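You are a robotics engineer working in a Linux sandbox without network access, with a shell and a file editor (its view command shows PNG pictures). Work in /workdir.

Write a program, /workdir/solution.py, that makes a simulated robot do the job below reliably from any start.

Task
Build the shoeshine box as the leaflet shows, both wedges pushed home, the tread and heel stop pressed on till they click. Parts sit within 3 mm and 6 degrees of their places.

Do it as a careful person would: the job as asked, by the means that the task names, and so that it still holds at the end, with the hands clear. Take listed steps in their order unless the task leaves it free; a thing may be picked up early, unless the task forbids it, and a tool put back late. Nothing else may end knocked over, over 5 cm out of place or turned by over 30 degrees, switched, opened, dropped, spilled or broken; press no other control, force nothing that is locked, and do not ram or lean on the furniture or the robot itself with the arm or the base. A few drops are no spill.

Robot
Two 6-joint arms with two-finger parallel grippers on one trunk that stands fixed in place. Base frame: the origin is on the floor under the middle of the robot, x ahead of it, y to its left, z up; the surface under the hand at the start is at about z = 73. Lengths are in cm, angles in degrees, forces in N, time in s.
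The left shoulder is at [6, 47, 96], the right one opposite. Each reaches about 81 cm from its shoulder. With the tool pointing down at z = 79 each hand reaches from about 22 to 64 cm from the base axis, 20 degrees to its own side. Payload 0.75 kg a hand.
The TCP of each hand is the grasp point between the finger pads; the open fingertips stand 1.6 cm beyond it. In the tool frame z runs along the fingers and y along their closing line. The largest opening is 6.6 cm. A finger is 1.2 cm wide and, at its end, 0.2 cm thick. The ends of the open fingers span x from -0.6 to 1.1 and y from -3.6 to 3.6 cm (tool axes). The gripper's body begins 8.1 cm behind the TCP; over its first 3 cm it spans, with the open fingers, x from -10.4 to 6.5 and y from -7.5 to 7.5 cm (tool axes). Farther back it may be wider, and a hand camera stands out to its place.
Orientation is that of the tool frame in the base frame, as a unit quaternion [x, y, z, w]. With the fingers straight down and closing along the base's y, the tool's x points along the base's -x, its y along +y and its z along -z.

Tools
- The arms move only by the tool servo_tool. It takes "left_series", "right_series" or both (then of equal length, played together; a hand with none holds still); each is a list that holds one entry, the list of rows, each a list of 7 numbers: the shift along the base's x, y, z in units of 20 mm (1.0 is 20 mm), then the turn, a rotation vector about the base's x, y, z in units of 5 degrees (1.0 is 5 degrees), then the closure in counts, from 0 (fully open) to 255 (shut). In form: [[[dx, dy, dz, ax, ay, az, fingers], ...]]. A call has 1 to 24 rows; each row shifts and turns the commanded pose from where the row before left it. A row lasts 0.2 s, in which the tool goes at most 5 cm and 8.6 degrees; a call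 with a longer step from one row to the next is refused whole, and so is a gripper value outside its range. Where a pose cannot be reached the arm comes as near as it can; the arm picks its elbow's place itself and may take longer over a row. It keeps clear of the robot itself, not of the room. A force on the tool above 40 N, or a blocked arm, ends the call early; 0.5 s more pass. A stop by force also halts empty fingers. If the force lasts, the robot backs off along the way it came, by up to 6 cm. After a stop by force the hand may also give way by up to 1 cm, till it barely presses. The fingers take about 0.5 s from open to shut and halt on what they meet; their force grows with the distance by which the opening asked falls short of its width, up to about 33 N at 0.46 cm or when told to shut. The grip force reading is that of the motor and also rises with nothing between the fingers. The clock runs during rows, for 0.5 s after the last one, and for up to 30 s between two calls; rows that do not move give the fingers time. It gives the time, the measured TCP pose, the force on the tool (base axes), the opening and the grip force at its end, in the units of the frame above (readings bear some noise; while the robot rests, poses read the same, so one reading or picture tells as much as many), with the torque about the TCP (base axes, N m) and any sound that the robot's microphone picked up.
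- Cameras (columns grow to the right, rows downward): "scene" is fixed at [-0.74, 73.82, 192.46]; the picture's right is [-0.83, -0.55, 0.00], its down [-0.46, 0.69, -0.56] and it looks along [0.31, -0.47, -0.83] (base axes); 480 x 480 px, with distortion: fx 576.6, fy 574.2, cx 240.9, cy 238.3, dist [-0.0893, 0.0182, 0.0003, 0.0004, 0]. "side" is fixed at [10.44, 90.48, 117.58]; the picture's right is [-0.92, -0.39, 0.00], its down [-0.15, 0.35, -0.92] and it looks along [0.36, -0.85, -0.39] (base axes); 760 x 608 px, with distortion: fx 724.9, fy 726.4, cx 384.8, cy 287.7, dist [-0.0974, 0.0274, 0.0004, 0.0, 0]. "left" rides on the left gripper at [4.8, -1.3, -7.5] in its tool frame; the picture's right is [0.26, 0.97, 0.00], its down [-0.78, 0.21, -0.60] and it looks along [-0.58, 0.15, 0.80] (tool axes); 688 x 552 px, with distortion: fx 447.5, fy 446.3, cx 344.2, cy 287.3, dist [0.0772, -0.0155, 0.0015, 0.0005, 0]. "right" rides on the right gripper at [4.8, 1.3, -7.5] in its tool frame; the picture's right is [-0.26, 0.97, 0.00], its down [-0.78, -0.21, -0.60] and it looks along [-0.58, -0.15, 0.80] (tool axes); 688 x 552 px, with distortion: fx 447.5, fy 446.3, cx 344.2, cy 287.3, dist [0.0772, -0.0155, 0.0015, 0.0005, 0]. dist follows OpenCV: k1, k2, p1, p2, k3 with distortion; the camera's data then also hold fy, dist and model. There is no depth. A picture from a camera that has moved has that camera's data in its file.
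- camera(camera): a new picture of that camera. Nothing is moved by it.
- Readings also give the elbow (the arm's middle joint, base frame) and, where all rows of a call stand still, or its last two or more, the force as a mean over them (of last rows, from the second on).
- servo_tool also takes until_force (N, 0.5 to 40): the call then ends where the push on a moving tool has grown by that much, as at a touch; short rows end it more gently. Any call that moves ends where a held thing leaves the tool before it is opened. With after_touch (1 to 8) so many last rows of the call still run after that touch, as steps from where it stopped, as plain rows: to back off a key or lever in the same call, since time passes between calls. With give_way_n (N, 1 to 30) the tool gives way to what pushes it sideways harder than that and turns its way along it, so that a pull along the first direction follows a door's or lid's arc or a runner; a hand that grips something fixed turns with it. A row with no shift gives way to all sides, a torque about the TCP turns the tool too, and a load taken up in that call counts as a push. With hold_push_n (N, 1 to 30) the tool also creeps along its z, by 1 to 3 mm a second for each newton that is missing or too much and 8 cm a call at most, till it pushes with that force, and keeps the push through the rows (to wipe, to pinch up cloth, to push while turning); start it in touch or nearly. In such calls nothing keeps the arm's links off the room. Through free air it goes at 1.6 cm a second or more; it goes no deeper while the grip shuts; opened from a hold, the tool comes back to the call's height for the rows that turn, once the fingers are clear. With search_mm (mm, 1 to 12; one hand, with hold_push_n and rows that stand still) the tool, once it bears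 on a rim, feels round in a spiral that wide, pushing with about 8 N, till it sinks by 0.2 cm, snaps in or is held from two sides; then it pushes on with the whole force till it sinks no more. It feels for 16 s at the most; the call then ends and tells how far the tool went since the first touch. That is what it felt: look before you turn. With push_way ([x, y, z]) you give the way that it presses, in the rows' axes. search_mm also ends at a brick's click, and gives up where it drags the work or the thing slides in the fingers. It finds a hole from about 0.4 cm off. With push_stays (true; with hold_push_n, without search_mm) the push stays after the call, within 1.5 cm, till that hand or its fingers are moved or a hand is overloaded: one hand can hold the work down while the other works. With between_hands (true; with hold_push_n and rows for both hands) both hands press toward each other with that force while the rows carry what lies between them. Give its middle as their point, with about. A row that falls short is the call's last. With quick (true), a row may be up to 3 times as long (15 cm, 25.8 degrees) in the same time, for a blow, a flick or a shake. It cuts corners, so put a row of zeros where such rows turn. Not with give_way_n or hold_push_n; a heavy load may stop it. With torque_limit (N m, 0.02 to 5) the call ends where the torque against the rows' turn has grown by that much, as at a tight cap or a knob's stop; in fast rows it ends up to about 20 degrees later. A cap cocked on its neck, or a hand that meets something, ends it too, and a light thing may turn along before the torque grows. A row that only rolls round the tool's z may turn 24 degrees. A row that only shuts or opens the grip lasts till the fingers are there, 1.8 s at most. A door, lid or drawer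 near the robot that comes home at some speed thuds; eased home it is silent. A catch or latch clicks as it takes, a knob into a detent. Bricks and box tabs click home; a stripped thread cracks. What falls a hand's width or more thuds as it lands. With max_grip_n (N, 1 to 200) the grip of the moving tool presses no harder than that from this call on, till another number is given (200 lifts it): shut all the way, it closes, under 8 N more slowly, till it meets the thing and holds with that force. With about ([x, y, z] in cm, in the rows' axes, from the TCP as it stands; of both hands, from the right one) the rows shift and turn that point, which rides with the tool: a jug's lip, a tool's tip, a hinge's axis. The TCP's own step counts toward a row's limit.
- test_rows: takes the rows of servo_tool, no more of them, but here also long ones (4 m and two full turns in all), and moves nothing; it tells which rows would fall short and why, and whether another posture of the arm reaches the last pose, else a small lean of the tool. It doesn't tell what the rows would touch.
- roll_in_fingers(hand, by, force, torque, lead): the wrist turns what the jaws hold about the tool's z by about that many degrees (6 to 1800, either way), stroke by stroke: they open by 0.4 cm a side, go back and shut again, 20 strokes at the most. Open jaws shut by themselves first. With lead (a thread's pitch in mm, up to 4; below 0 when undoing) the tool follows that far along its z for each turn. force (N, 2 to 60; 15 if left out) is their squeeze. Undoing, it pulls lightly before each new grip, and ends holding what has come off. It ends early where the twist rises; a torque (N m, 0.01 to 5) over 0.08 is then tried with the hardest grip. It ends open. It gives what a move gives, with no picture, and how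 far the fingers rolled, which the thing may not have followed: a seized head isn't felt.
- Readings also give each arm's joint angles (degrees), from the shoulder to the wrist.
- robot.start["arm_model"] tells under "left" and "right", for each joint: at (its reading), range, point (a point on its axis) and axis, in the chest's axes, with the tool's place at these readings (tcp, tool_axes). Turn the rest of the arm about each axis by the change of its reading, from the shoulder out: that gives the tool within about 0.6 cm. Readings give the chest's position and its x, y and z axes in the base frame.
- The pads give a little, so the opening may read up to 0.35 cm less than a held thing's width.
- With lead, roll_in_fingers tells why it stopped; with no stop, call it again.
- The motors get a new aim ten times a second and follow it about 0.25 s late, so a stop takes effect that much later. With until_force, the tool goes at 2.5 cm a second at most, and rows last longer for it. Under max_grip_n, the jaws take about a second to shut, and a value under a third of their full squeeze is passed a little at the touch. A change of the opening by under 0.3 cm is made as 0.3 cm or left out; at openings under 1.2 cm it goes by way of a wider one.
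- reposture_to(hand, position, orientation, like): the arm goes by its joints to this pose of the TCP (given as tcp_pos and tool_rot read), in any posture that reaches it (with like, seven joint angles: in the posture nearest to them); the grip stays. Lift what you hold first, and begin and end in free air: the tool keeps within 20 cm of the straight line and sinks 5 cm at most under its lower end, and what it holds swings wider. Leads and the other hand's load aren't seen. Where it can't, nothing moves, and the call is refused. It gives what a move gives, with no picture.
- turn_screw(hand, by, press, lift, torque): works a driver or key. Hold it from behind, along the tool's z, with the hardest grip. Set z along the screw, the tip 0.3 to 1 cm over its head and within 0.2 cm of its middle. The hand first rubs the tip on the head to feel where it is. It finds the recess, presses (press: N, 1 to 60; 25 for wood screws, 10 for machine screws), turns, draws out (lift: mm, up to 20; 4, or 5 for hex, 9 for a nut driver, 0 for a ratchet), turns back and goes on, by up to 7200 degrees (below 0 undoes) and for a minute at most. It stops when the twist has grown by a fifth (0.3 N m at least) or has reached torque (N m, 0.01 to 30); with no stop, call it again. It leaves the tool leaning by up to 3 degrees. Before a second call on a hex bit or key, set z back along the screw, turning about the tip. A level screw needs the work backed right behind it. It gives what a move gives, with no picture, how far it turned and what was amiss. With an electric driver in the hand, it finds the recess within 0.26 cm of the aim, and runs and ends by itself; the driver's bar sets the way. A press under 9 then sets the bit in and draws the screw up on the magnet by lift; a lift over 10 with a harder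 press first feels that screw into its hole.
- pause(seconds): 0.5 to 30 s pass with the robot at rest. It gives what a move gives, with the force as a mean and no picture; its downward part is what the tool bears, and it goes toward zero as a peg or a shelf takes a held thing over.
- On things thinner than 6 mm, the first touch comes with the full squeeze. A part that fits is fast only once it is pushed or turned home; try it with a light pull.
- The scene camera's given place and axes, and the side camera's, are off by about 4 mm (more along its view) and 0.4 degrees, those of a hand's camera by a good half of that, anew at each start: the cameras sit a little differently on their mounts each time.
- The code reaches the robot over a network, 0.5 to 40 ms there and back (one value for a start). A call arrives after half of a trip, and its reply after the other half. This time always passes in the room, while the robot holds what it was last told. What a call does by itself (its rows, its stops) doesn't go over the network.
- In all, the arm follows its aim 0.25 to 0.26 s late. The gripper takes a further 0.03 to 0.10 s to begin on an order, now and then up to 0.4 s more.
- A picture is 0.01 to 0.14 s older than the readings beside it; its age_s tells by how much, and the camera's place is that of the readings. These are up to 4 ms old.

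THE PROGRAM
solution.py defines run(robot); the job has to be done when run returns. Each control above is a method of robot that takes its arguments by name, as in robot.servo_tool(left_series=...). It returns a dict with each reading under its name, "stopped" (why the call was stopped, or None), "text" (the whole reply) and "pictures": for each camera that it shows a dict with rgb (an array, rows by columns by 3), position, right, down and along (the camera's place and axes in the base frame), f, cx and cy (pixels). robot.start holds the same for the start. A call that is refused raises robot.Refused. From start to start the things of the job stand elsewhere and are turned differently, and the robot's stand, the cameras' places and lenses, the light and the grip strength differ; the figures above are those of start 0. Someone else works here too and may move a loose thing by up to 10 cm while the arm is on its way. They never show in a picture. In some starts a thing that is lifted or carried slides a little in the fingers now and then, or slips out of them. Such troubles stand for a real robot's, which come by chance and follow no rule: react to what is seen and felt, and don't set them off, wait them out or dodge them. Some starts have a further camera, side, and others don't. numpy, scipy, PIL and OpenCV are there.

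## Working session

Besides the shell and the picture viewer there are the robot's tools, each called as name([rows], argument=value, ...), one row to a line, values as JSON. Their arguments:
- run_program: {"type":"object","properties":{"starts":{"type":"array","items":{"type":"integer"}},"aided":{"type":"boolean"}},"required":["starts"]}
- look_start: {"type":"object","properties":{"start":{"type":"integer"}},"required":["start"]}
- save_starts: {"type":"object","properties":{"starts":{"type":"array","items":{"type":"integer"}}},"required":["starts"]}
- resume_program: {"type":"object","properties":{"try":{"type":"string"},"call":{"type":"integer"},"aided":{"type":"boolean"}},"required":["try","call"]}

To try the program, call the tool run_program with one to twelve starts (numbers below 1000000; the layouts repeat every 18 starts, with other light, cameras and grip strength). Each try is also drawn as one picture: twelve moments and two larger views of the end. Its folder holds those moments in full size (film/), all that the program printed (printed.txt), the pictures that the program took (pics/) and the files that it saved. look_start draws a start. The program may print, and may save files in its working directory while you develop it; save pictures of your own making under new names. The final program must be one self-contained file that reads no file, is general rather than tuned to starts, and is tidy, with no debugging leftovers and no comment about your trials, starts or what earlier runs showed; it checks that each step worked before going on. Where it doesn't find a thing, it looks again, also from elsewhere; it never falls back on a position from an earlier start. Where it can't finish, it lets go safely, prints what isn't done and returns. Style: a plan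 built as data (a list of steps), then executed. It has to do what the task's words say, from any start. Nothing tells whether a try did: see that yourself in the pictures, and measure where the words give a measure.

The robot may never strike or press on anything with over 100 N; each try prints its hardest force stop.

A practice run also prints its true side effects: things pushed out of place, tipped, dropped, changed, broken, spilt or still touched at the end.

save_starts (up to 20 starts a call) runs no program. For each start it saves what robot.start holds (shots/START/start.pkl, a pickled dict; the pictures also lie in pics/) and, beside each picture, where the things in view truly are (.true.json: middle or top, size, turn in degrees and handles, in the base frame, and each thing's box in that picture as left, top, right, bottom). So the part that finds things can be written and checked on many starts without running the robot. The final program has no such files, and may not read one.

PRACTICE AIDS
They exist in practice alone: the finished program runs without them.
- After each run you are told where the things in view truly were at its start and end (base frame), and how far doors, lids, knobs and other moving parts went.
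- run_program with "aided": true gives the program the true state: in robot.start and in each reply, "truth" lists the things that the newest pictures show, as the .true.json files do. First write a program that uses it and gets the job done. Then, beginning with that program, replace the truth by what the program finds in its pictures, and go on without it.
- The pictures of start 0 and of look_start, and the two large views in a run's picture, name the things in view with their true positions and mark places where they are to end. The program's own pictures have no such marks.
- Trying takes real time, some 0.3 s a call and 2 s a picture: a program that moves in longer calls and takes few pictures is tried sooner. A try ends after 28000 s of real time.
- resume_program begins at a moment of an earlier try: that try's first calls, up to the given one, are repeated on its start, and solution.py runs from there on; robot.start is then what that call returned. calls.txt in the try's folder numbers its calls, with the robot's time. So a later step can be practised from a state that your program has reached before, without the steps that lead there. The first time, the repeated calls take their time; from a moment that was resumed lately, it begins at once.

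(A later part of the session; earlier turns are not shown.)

run_program(starts=[9,10,11,12,13,14,15,16,17], aided=true)

```text
start 9: the program ran to its end; ended at 125 s after 78 calls; force stops 0; side effects: none; picture: runs/008_start9/film.png
truly, at the start (base frame, cm): box floor middle [48.0, 9.0, 73.8], turned -103.0 degrees; red side board middle [30.5, 39.6, 77.3], turned -86.0 degrees; red side board middle [35.9, 40.0, 77.3], turned -86.0 degrees; divider middle [41.3, 40.3, 77.3], turned -86.0 degrees; divider middle [46.7, 40.7, 77.3], turned -86.0 degrees; end board middle [52.1, 41.0, 83.2], turned -86.0 degrees; end board middle [57.4, 41.4, 83.2], turned -86.0 degrees; bridge board middle [25.3, 6.0, 73.7], turned -88.0 degrees; red wedge middle [34.6, -26.1, 73.8], turned -106.0 degrees; pillar middle [35.4, -13.4, 75.8], turned 41.0 degrees; red wedge middle [34.8, -35.0, 73.8], turned 60.0 degrees; pillar middle [57.4, -10.0, 75.8], turned 42.0 degrees; footrest middle [27.5, -29.0, 73.6], turned -90.0 degrees; brass heel stop middle [54.7, -23.3, 75.1], turned 149.0 degrees; rubber tread middle [34.4, -5.1, 73.8], turned -1.0 degrees; board stand middle [44.0, 40.5, 74.6], turned -86.0 degrees
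truly, at the end (base frame, cm): box floor middle [48.0, 9.0, 73.8], turned -103.0 degrees; red side board middle [30.5, 39.6, 77.3], turned -86.0 degrees; red side board middle [35.9, 40.0, 77.3], turned -86.0 degrees; divider middle [41.3, 40.3, 77.3], turned -86.0 degrees; divider middle [46.7, 40.7, 77.3], turned -86.0 degrees; end board middle [52.1, 41.0, 83.2], turned -86.0 degrees; end board middle [57.4, 41.4, 83.2], turned -86.0 degrees; bridge board middle [25.3, 6.0, 73.7], turned -88.0 degrees; red wedge middle [34.6, -26.1, 73.8], turned -106.0 degrees; pillar middle [35.4, -13.4, 75.8], turned 41.0 degrees; red wedge middle [34.8, -35.0, 73.8], turned 60.0 degrees; pillar middle [57.4, -10.0, 75.8], turned 42.0 degrees; footrest middle [27.5, -29.0, 73.6], turned -90.0 degrees; brass heel stop middle [54.7, -23.3, 75.1], turned 149.0 degrees; rubber tread middle [34.4, -5.1, 73.8], turned -1.0 degrees; timer knob middle [29.5, 63.0, 73.9], turned -40.0 degrees

start 10: the program ran to its end; ended at 125 s after 78 calls; force stops 0; side effects: none; picture: runs/008_start10/film.png
truly, at the start (base frame, cm): box floor middle [49.5, 2.0, 73.8], turned -90.0 degrees; red side board middle [36.1, 33.0, 77.3], turned -105.0 degrees; red side board middle [41.3, 31.6, 77.3], turned -105.0 degrees; divider middle [46.5, 30.2, 77.3], turned -105.0 degrees; divider middle [51.7, 28.8, 77.3], turned -105.0 degrees; end board middle [56.9, 27.5, 83.2], turned -105.0 degrees; end board middle [62.2, 26.1, 83.2], turned -105.0 degrees; bridge board middle [30.5, -2.2, 73.7], turned -85.0 degrees; red wedge middle [39.2, -18.7, 73.8], turned 96.0 degrees; pillar middle [61.8, -11.6, 75.8], turned 95.0 degrees; red wedge middle [54.7, -17.4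, 73.8], turned 165.0 degrees; pillar middle [58.1, -32.6, 76.1], turned -85.0 degrees; footrest middle [29.8, -30.5, 73.6], turned -95.0 degrees; brass heel stop middle [40.2, -23.0, 74.1], turned -72.0 degrees; rubber tread middle [30.6, -18.7, 74.8], turned 136.0 degrees; board stand middle [49.1, 29.5, 74.6], turned -105.0 degrees
truly, at the end (base frame, cm): box floor middle [49.5, 2.0, 73.8], turned -90.0 degrees; red side board middle [36.1, 33.0, 77.3], turned -105.0 degrees; red side board middle [41.3, 31.6, 77.3], turned -105.0 degrees; divider middle [46.5, 30.2, 77.3], turned -105.0 degrees; divider middle [51.7, 28.8, 77.3], turned -105.0 degrees; end board middle [56.9, 27.5, 83.2], turned -105.0 degrees; end board middle [62.2, 26.1, 83.2], turned -105.0 degrees; bridge board middle [30.5, -2.2, 73.7], turned -85.0 degrees; red wedge middle [39.2, -18.7, 73.8], turned 96.0 degrees; pillar middle [61.8, -11.6, 75.8], turned 95.0 degrees; red wedge middle [54.7, -17.4, 73.8], turned 165.0 degrees; pillar middle [58.1, -32.6, 76.1], turned -85.0 degrees; footrest middle [29.8, -30.5, 73.6], turned -95.0 degrees; brass heel stop middle [40.2, -23.0, 74.1], turned -72.0 degrees; rubber tread middle [30.6, -18.7, 74.8], turned 136.0 degrees; timer knob middle [34.5, 58.0, 73.9], turned -40.0 degrees

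start 11: the program ran to its end; ended at 123 s after 78 calls; force stops 0; side effects: none; picture: runs/008_start11/film.png
truly, at the start (base frame, cm): box floor middle [54.5, 4.1, 73.8], turned 7.0 degrees; red side board middle [34.6, 28.8, 77.3], turned -77.0 degrees; red side board middle [39.8, 30.0, 77.3], turned -77.0 degrees; divider middle [45.1, 31.2, 77.3], turned -77.0 degrees; divider middle [50.4, 32.4, 77.3], turned -77.0 degrees; end board middle [55.6, 33.6, 83.2], turned -77.0 degrees; end board middle [60.9, 34.8, 83.2], turned -77.0 degrees; bridge board middle [25.9, -3.6, 73.7], turned -84.0 degrees; red wedge middle [58.9, -15.1, 73.8], turned 50.0 degrees; pillar middle [41.2, -15.5, 75.8], turned -104.0 degrees; red wedge middle [35.2, -28.8, 73.8], turned -84.0 degrees; pillar middle [34.5, -9.3, 75.8], turned -83.0 degrees; footrest middle [26.1, -37.8, 73.6], turned -91.0 degrees; brass heel stop middle [24.3, -23.0, 73.7], turned 177.0 degrees; rubber tread middle [33.9, -18.7, 73.8], turned 15.0 degrees; fittings board middle [46.5, -36.0, 74.2], turned -90.0 degrees
truly, at the end (base frame, cm): box floor middle [54.5, 4.1, 73.8], turned 7.0 degrees; red side board middle [34.6, 28.8, 77.3], turned -77.0 degrees; red side board middle [39.8, 30.0, 77.3], turned -77.0 degrees; divider middle [45.1, 31.2, 77.3], turned -77.0 degrees; divider middle [50.4, 32.4, 77.3], turned -77.0 degrees; end board middle [55.6, 33.6, 83.2], turned -77.0 degrees; end board middle [60.9, 34.8, 83.2], turned -77.0 degrees; bridge board middle [25.9, -3.6, 73.7], turned -84.0 degrees; red wedge middle [58.9, -15.1, 73.8], turned 50.0 degrees; pillar middle [41.2, -15.5, 75.8], turned -104.0 degrees; red wedge middle [35.2, -28.8,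 73.8], turned -84.0 degrees; pillar middle [34.5, -9.3, 75.8], turned -83.0 degrees; footrest middle [26.1, -37.8, 73.6], turned -91.0 degrees; brass heel stop middle [24.3, -23.0, 73.7], turned 177.0 degrees; rubber tread middle [33.9, -18.7, 73.8], turned 15.0 degrees; timer knob middle [29.5, 53.0, 73.9], turned -40.0 degrees

start 12: the program ran to its end; ended at 125 s after 78 calls; force stops 0; side effects: none; picture: runs/008_start12/film.png
truly, at the start (base frame, cm): box floor middle [51.0, -3.9, 73.8], turned 85.0 degrees; red side board middle [33.1, 27.1, 77.3], turned -92.0 degrees; red side board middle [38.5, 26.9, 77.3], turned -92.0 degrees; divider middle [43.9, 26.7, 77.3], turned -92.0 degrees; divider middle [49.3, 26.5, 77.3], turned -92.0 degrees; end board middle [54.7, 26.3, 83.2], turned -92.0 degrees; end board middle [60.1, 26.0, 83.2], turned -92.0 degrees; bridge board middle [30.9, -5.8, 73.7], turned -82.0 degrees; red wedge middle [39.5, -23.8, 73.8], turned -113.0 degrees; pillar middle [48.0, -25.9, 75.8], turned 114.0 degrees; red wedge middle [50.8, -56.1, 73.8], turned 123.0 degrees; pillar middle [33.2, -26.7, 75.8], turned -10.0 degrees; footrest middle [28.8, -42.8, 73.6], turned 65.0 degrees; brass heel stop middle [42.5, -24.5, 73.7], turned -67.0 degrees; rubber tread middle [38.4, -37.3, 74.7], turned 103.0 degrees; board stand middle [46.6, 26.6, 74.6], turned -92.0 degrees
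truly, at the end (base frame, cm): box floor middle [51.0, -3.9, 73.8], turned 85.0 degrees; red side board middle [33.1, 27.1, 77.3], turned -92.0 degrees; red side board middle [38.5, 26.9, 77.3], turned -92.0 degrees; divider middle [43.9, 26.7, 77.3], turned -92.0 degrees; divider middle [49.3, 26.5, 77.3], turned -92.0 degrees; end board middle [54.7, 26.3, 83.2], turned -92.0 degrees; end board middle [60.1, 26.0, 83.2], turned -92.0 degrees; bridge board middle [30.9, -5.8, 73.7], turned -82.0 degrees; red wedge middle [39.5, -23.8, 73.8], turned -113.0 degrees; pillar middle [48.0, -25.9, 75.8], turned 114.0 degrees; red wedge middle [50.8, -56.1, 73.8], turned 123.0 degrees; pillar middle [33.2, -26.7, 75.8], turned -10.0 degrees; footrest middle [28.8, -42.8, 73.6], turned 65.0 degrees; brass heel stop middle [42.5, -24.5, 73.7], turned -67.0 degrees; rubber tread middle [38.4, -37.3, 74.7], turned 103.0 degrees; timer knob middle [29.5, 48.0, 73.9], turned -40.0 degrees

start 13: the program ran to its end; ended at 125 s after 78 calls; force stops 0; side effects: none; picture: runs/008_start13/film.png
truly, at the start (base frame, cm): box floor middle [60.9, 12.7, 73.8], turned 87.0 degrees; red side board middle [35.9, 41.9, 77.3], turned -95.0 degrees; red side board middle [41.2, 41.4, 77.3], turned -95.0 degrees; divider middle [46.6, 40.9, 77.3], turned -95.0 degrees; divider middle [52.0, 40.4, 77.3], turned -95.0 degrees; end board middle [57.4, 39.9, 83.2], turned -95.0 degrees; end board middle [62.7, 39.4, 83.2], turned -95.0 degrees; bridge board middle [42.8, 4.9, 73.7], turned -82.0 degrees; red wedge middle [35.4, -15.1, 73.8], turned -172.0 degrees; pillar middle [55.7, -39.3, 75.8], turned 11.0 degrees; red wedge middle [49.4, -40.9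, 73.8], turned 105.0 degrees; pillar middle [51.8, -6.9, 75.8], turned 115.0 degrees; footrest middle [39.8, -28.7, 73.6], turned 115.0 degrees; brass heel stop middle [41.3, -21.0, 74.1], turned 18.0 degrees; rubber tread middle [40.6, 6.3, 74.7], turned 136.0 degrees; board stand middle [49.3, 40.7, 74.6], turned -95.0 degrees
truly, at the end (base frame, cm): box floor middle [60.9, 12.7, 73.8], turned 87.0 degrees; red side board middle [35.9, 41.9, 77.3], turned -95.0 degrees; red side board middle [41.2, 41.4, 77.3], turned -95.0 degrees; divider middle [46.6, 40.9, 77.3], turned -95.0 degrees; divider middle [52.0, 40.4, 77.3], turned -95.0 degrees; end board middle [57.4, 39.9, 83.2], turned -95.0 degrees; end board middle [62.7, 39.4, 83.2], turned -95.0 degrees; bridge board middle [42.8, 4.9, 73.7], turned -82.0 degrees; red wedge middle [35.4, -15.1, 73.8], turned -172.0 degrees; pillar middle [55.7, -39.3, 75.8], turned 11.0 degrees; red wedge middle [49.4, -40.9, 73.8], turned 105.0 degrees; pillar middle [51.8, -6.9, 75.8], turned 115.0 degrees; footrest middle [39.8, -28.7, 73.6], turned 115.0 degrees; brass heel stop middle [41.3, -21.0, 74.1], turned 18.0 degrees; rubber tread middle [40.6, 6.3, 74.7], turned 136.0 degrees; timer knob middle [39.5, 63.0, 73.9], turned -40.0 degrees

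start 14: the program ran to its end; ended at 126 s after 78 calls; force stops 0; side effects: none; picture: runs/008_start14/film.png
truly, at the start (base frame, cm): box floor middle [47.6, 15.0, 73.8], turned 180.0 degrees; red side board middle [20.8, 40.6, 77.3], turned -95.0 degrees; red side board middle [26.2, 40.1, 77.3], turned -95.0 degrees; divider middle [31.6, 39.6, 77.3], turned -95.0 degrees; divider middle [37.0, 39.1, 77.3], turned -95.0 degrees; end board middle [42.4, 38.6, 83.2], turned -95.0 degrees; end board middle [47.7, 38.1, 83.2], turned -95.0 degrees; bridge board middle [23.6, 3.5, 73.7], turned -93.0 degrees; red wedge middle [44.9, -0.8, 73.8], turned -95.0 degrees; pillar middle [32.0, -13.7, 75.8], turned -154.0 degrees; red wedge middle [29.6, -36.6, 73.8], turned -151.0 degrees; pillar middle [29.5, -23.3, 75.8], turned -95.0 degrees; footrest middle [20.6, -26.5, 73.6], turned -97.0 degrees; brass heel stop middle [49.6, -19.9, 75.1], turned 85.0 degrees; rubber tread middle [35.8, -5.5, 73.8], turned -92.0 degrees; board stand middle [34.3, 39.4, 74.6], turned -95.0 degrees
truly, at the end (base frame, cm): box floor middle [47.6, 15.0, 73.8], turned 180.0 degrees; red side board middle [20.8, 40.6, 77.3], turned -95.0 degrees; red side board middle [26.2, 40.1, 77.3], turned -95.0 degrees; divider middle [31.6, 39.6, 77.3], turned -95.0 degrees; divider middle [37.0, 39.1, 77.3], turned -95.0 degrees; end board middle [42.4, 38.6, 83.2], turned -95.0 degrees; end board middle [47.7, 38.1, 83.2], turned -95.0 degrees; bridge board middle [23.6, 3.5, 73.7], turned -93.0 degrees; red wedge middle [44.9, -0.8, 73.8], turned -95.0 degrees; pillar middle [32.0, -13.7, 75.8], turned -154.0 degrees; red wedge middle [29.6, -36.6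, 73.8], turned -151.0 degrees; pillar middle [29.5, -23.3, 75.8], turned -95.0 degrees; footrest middle [20.6, -26.5, 73.6], turned -97.0 degrees; brass heel stop middle [49.6, -19.9, 75.1], turned 85.0 degrees; rubber tread middle [35.8, -5.5, 73.8], turned -92.0 degrees; blue shoe nozzle middle [46.5, 60.3, 78.9], turned -90.0 degrees

start 15: the program ran to its end; ended at 123 s after 78 calls; force stops 0; side effects: none; picture: runs/008_start15/film.png
truly, at the start (base frame, cm): box floor middle [49.5, 7.0, 73.8], turned -90.0 degrees; red side board middle [38.1, 37.1, 77.3], turned -82.0 degrees; red side board middle [43.4, 37.8, 77.3], turned -82.0 degrees; divider middle [48.8, 38.6, 77.3], turned -82.0 degrees; divider middle [54.1, 39.3, 77.3], turned -82.0 degrees; end board middle [59.5, 40.0, 83.2], turned -82.0 degrees; end board middle [64.8, 40.8, 83.2], turned -82.0 degrees; bridge board middle [24.7, -1.0, 73.7], turned -90.0 degrees; red wedge middle [36.1, -5.1, 73.8], turned -88.0 degrees; pillar middle [49.5, -11.8, 75.8], turned -154.0 degrees; red wedge middle [33.5, -38.1, 73.8], turned 26.0 degrees; pillar middle [58.4, -34.0, 75.8], turned 9.0 degrees; footrest middle [25.1, -28.8, 73.6], turned -95.0 degrees; brass heel stop middle [46.7, -31.7, 75.1], turned 8.0 degrees; rubber tread middle [43.9, 1.4, 75.5], turned 75.0 degrees; board stand middle [51.5, 38.9, 74.6], turned -82.0 degrees
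truly, at the end (base frame, cm): box floor middle [49.5, 7.0, 73.8], turned -90.0 degrees; red side board middle [38.1, 37.1, 77.3], turned -82.0 degrees; red side board middle [43.4, 37.8, 77.3], turned -82.0 degrees; divider middle [48.8, 38.6, 77.3], turned -82.0 degrees; divider middle [54.1, 39.3, 77.3], turned -82.0 degrees; end board middle [59.5, 40.0, 83.2], turned -82.0 degrees; end board middle [64.8, 40.8, 83.2], turned -82.0 degrees; bridge board middle [24.7, -1.0, 73.7], turned -90.0 degrees; red wedge middle [36.1, -5.1, 73.8], turned -88.0 degrees; pillar middle [49.5, -11.8, 75.8], turned -154.0 degrees; red wedge middle [33.5, -38.1, 73.8], turned 26.0 degrees; pillar middle [58.4, -34.0, 75.8], turned 9.0 degrees; footrest middle [25.1, -28.8, 73.6], turned -95.0 degrees; brass heel stop middle [46.7, -31.7, 75.1], turned 8.0 degrees; rubber tread middle [43.9, 1.4, 75.5], turned 75.0 degrees; timer knob middle [29.5, 63.0, 73.9], turned -40.0 degrees

start 16: the program ran to its end; ended at 124 s after 78 calls; force stops 0; side effects: none; picture: runs/008_start16/film.png
truly, at the start (base frame, cm): box floor middle [42.7, -7.0, 73.8], turned -86.0 degrees; red side board middle [33.3, 30.4, 77.3], turned -101.0 degrees; red side board middle [38.6, 29.4, 77.3], turned -101.0 degrees; divider middle [43.9, 28.4, 77.3], turned -101.0 degrees; divider middle [49.2, 27.3, 77.3], turned -101.0 degrees; end board middle [54.5, 26.3, 83.2], turned -101.0 degrees; end board middle [59.8, 25.3, 83.2], turned -101.0 degrees; bridge board middle [28.6, -7.9, 73.7], turned -93.0 degrees; red wedge middle [22.7, -18.5, 73.8], turned 96.0 degrees; pillar middle [57.7, -4.9, 75.8], turned -9.0 degrees; red wedge middle [31.9, -45.0, 73.8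], turned 84.0 degrees; pillar middle [53.5, -40.3, 76.1], turned -88.0 degrees; footrest middle [26.3, -36.4, 73.6], turned -94.0 degrees; brass heel stop middle [48.9, -14.7, 75.4], turned 39.0 degrees; rubber tread middle [31.8, -41.3, 74.2], turned -25.0 degrees; board stand middle [46.5, 27.9, 74.6], turned -101.0 degrees
truly, at the end (base frame, cm): box floor middle [42.7, -7.0, 73.8], turned -86.0 degrees; red side board middle [33.3, 30.4, 77.3], turned -101.0 degrees; red side board middle [38.6, 29.4, 77.3], turned -101.0 degrees; divider middle [43.9, 28.4, 77.3], turned -101.0 degrees; divider middle [49.2, 27.3, 77.3], turned -101.0 degrees; end board middle [54.5, 26.3, 83.2], turned -101.0 degrees; end board middle [59.8, 25.3, 83.2], turned -101.0 degrees; bridge board middle [28.6, -7.9, 73.7], turned -93.0 degrees; red wedge middle [22.7, -18.5, 73.8], turned 96.0 degrees; pillar middle [57.7, -4.9, 75.8], turned -9.0 degrees; red wedge middle [31.9, -45.0, 73.8], turned 84.0 degrees; pillar middle [53.5, -40.3, 76.1], turned -88.0 degrees; footrest middle [26.3, -36.4, 73.6], turned -94.0 degrees; brass heel stop middle [48.9, -14.7, 75.4], turned 39.0 degrees; rubber tread middle [31.8, -41.3, 74.2], turned -25.0 degrees; timer knob middle [29.5, 53.0, 73.9], turned -40.0 degrees

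start 17: the program ran to its end; ended at 123 s after 78 calls; force stops 0; side effects: none; picture: runs/008_start17/film.png
truly, at the start (base frame, cm): box floor middle [45.2, 8.3, 73.8], turned 102.0 degrees; red side board middle [24.9, 36.9, 77.3], turned -94.0 degrees; red side board middle [30.3, 36.5, 77.3], turned -94.0 degrees; divider middle [35.7, 36.2, 77.3], turned -94.0 degrees; divider middle [41.1, 35.8, 77.3], turned -94.0 degrees; end board middle [46.5, 35.4, 83.2], turned -94.0 degrees; end board middle [51.8, 35.1, 83.2], turned -94.0 degrees; bridge board middle [26.1, -1.1, 73.7], turned -88.0 degrees; red wedge middle [44.5, -10.3, 73.8], turned -175.0 degrees; pillar middle [48.0, -15.3, 75.8], turned -39.0 degrees; red wedge middle [33.3, -12.0, 73.8], turned 76.0 degrees; pillar middle [53.9, -12.1, 75.8], turned -167.0 degrees; footrest middle [27.0, -31.5, 73.6], turned -90.0 degrees; brass heel stop middle [32.9, -17.8, 73.7], turned 74.0 degrees; rubber tread middle [25.9, -23.7, 74.6], turned 63.0 degrees; board stand middle [38.4, 36.0, 74.6], turned -94.0 degrees
truly, at the end (base frame, cm): box floor middle [45.2, 8.3, 73.8], turned 102.0 degrees; red side board middle [24.9, 36.9, 77.3], turned -94.0 degrees; red side board middle [30.3, 36.5, 77.3], turned -94.0 degrees; divider middle [35.7, 36.2, 77.3], turned -94.0 degrees; divider middle [41.1, 35.8, 77.3], turned -94.0 degrees; end board middle [46.5, 35.4, 83.2], turned -94.0 degrees; end board middle [51.8, 35.1, 83.2], turned -94.0 degrees; bridge board middle [26.1, -1.1, 73.7], turned -88.0 degrees; red wedge middle [44.5, -10.3, 73.8], turned -175.0 degrees; pillar middle [48.0, -15.3, 75.8], turned -39.0 degrees; red wedge middle [33.3, -12.0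, 73.8], turned 76.0 degrees; pillar middle [53.9, -12.1, 75.8], turned -167.0 degrees; footrest middle [27.0, -31.5, 73.6], turned -90.0 degrees; brass heel stop middle [32.9, -17.8, 73.7], turned 74.0 degrees; rubber tread middle [25.9, -23.7, 74.6], turned 63.0 degrees; timer knob middle [29.5, 58.0, 73.9], turned -40.0 degrees
```

```bash
cd /workdir
python3 - <<'E'
import sys; sys.path.insert(0,'/workdir/dev')
from sheet import *
ims=[]
for s in range(18):
    P=pics(f"{'007' if s<9 else '008'}_start{s}"); im=rgb(P[4+11+2][2])[...,::-1].copy(); cv2.putText(im,str(s),(5,40),0,1.4,(0,255,255),3); ims.append(im)
sheet(ims,5,.45)
E
```

```text
(no output)
```

View /tmp/a.png

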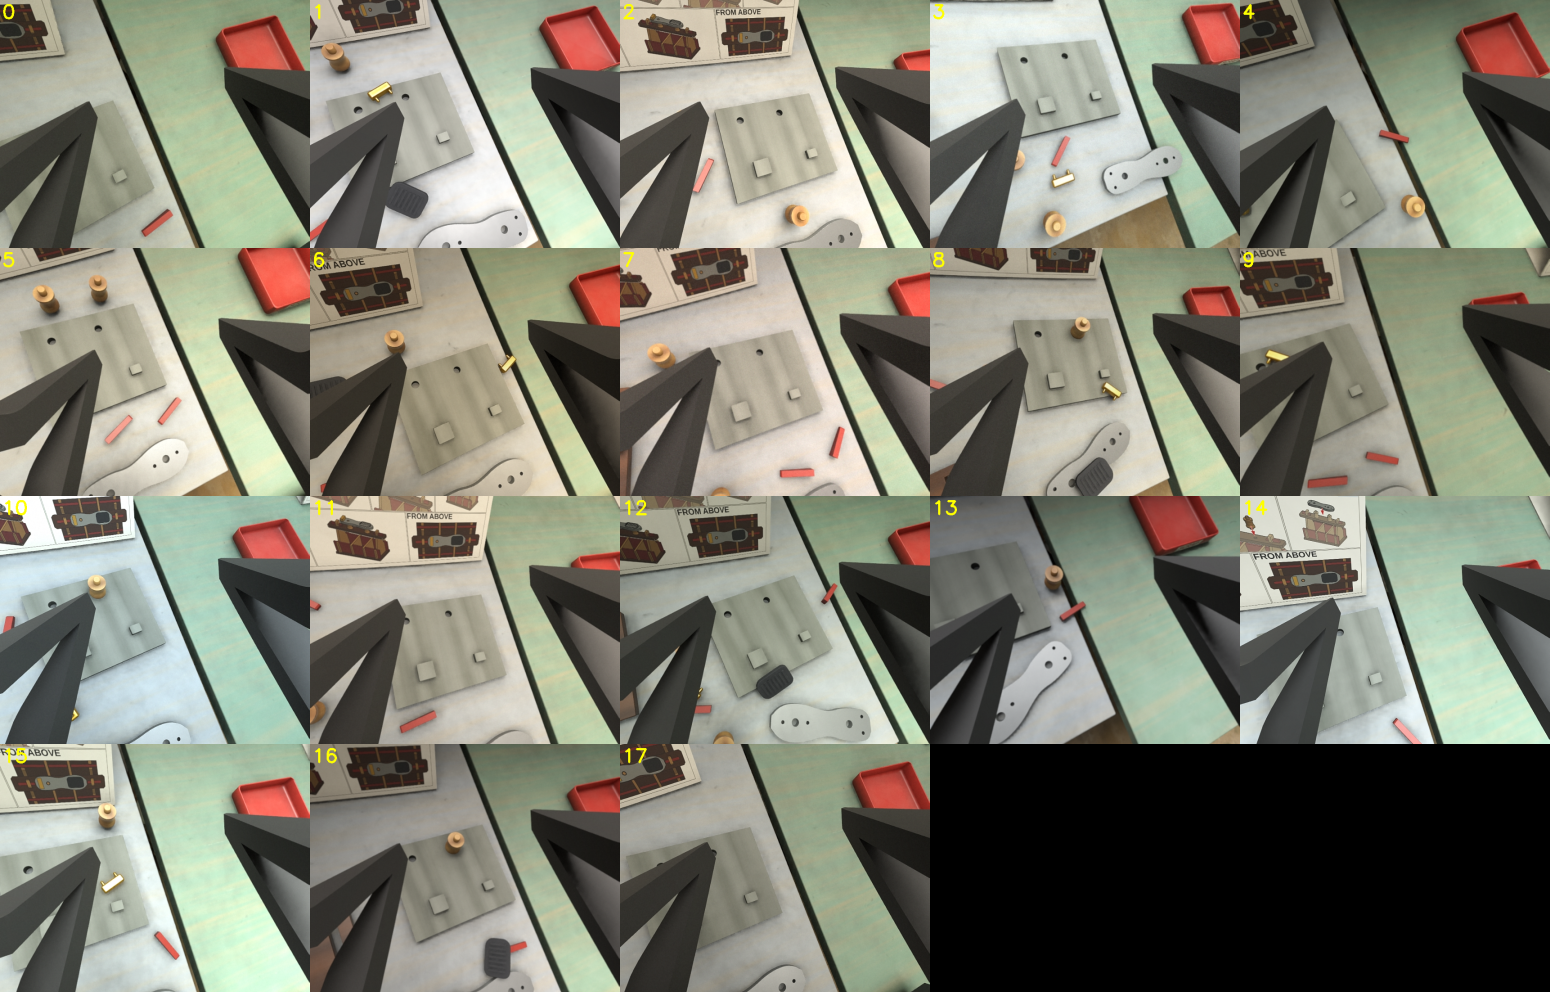

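```bash
cd /workdir
python3 - <<'E'
import sys; sys.path.insert(0,'/workdir/dev')
from views import *
V=oldviews('004_start17'); W=oldviews('005_start17'); U=oldviews('003_start0')
def crop(v,u,r): 
    im=rgb(v['p'])[...,::-1]; im=(255*(im/255)**.7).astype(np.uint8); return cv2.resize(cv2.getRectSubPix(im,(2*r,2*r),(float(u[0]),float(u[1]))),(300,300),interpolation=cv2.INTER_CUBIC)
ims=[crop(W[5],(505,518),50),crop(W[5],(345,470),70),crop(W[5],(535,482),45),crop(U[10],(482,70),60),crop(U[10],(350,112),65),crop(U[28],(335,272),75),crop(U[16],(335,205),45)]
for k in range(62,98):
    v=V[k]
    h='right' if v['r']['right_opening']<6 else 'left'
    if v['c'] in SIGN and v['c']!=h and v['r'][h+'_finger_force']>10:
        u=project(v['p'],v['C'],apply(v['tools'][h],[0,0,1])); im=crop(v,u,60); cv2.putText(im,str(k),(3,20),0,.7,(0,255,255),2); ims.append(im)
print(len(ims)); sheet(ims[:20],5,1)
E
```

```text
27
```

View /tmp/a.png

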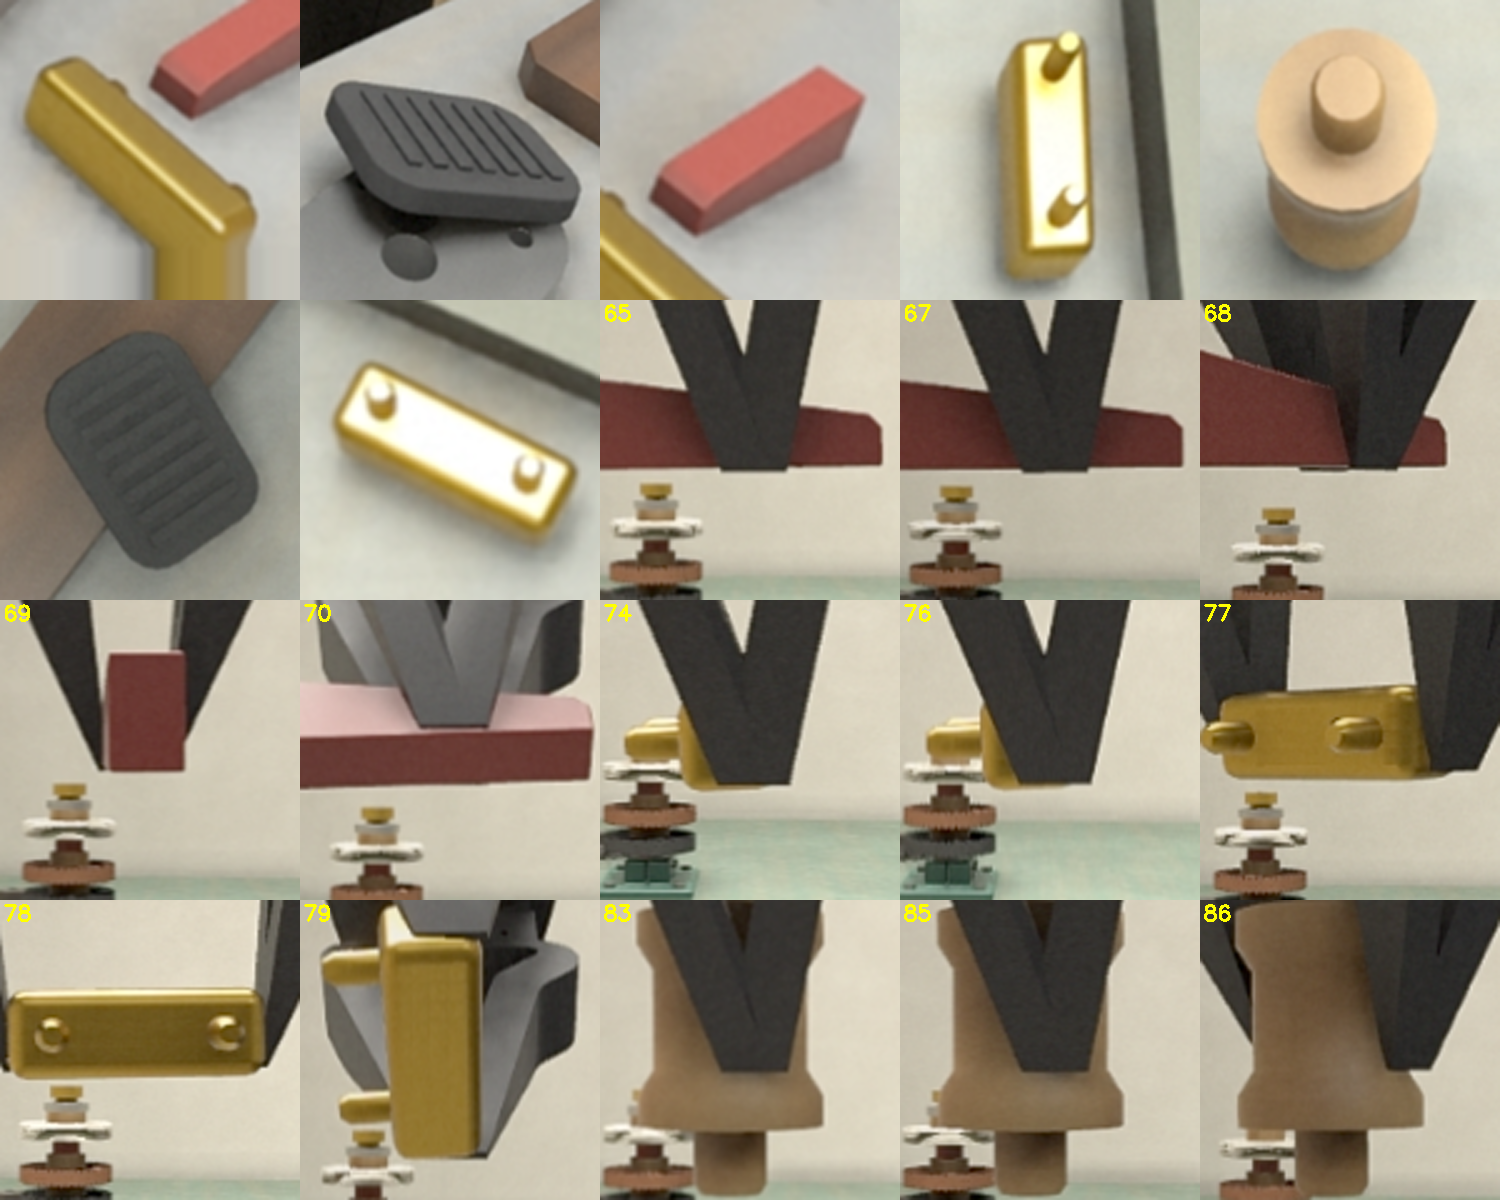

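```bash
cd /workdir; python3 - <<'E'
import sys; sys.path.insert(0,'/workdir/dev')
from views import *
U=oldviews('003_start0'); W=oldviews('003_start17')
def rect(V,T,w,h,s,pick):
    gx,gy=np.meshgrid(np.arange(-w/2,w/2,1/s),np.arange(h/2,-h/2,-1/s)); P=apply(T,np.stack([gx,gy,0*gx],-1)); st=[]
    for v in V:
        if v['c'] not in SIGN: continue
        d=v['C'][:3,3]-T[:3,3]
        if not pick(d): continue
        Q=apply(inv(v['C']),P); u=project(v['p'],v['C'],P).astype(np.float32)
        ok=(Q[...,2]>1)&(np.abs(Q[...,:2]).max(-1)<Q[...,2])&(u[...,0]>0)&(u[...,0]<687)&(u[...,1]>0)&(u[...,1]<551)
        im=cv2.remap(rgb(v['p'])[...,::-1].copy(),u[...,0],u[...,1],cv2.INTER_CUBIC)
        st.append(((ok&(im.max(-1)>90)).mean()*min(1,28/np.linalg.norm(d)),im))
    st.sort(key=lambda a:-a[0]); out=[]
    for _,im in st[:2]:
        im=im.copy()
        for x in range(-int(w/2),int(w/2)+1):
            for y in range(-int(h/2),int(h/2)+1): cv2.circle(im,(int(round((x+w/2)*s)),int(round((h/2-y)*s))),2 if x%5==0 and y%5==0 else 1,(255,0,0),-1)
        out.append(im)
    return out
a=rect(U,frame(rz(-88),[24.2,-24.6,74.2]),20,7,38,lambda d:True)
b=rect(U,frame(rz(-86),[44,-27.4,74.4]),22,19,20,lambda d:True)
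c=rect(U,frame(rz(-90)@rx(90),[48.9,36.3,90.7]),6,7,54,lambda d:d[0]<-8)
im=np.zeros((266+380,1528,3),np.uint8); im[:266,:760]=a[0][:266,:760]; im[:266,760:1520]=a[1][:266,:760]; im[266:,:440]=b[0][:380,:440]; im[266:,440:880]=b[1][:380,:440]
for k,x in enumerate(c): im[266:266+378,880+324*k:880+324*k+324]=x[:378,:324]
cv2.imwrite('/tmp/a.png',im)
E
```

```text
(no output)
```

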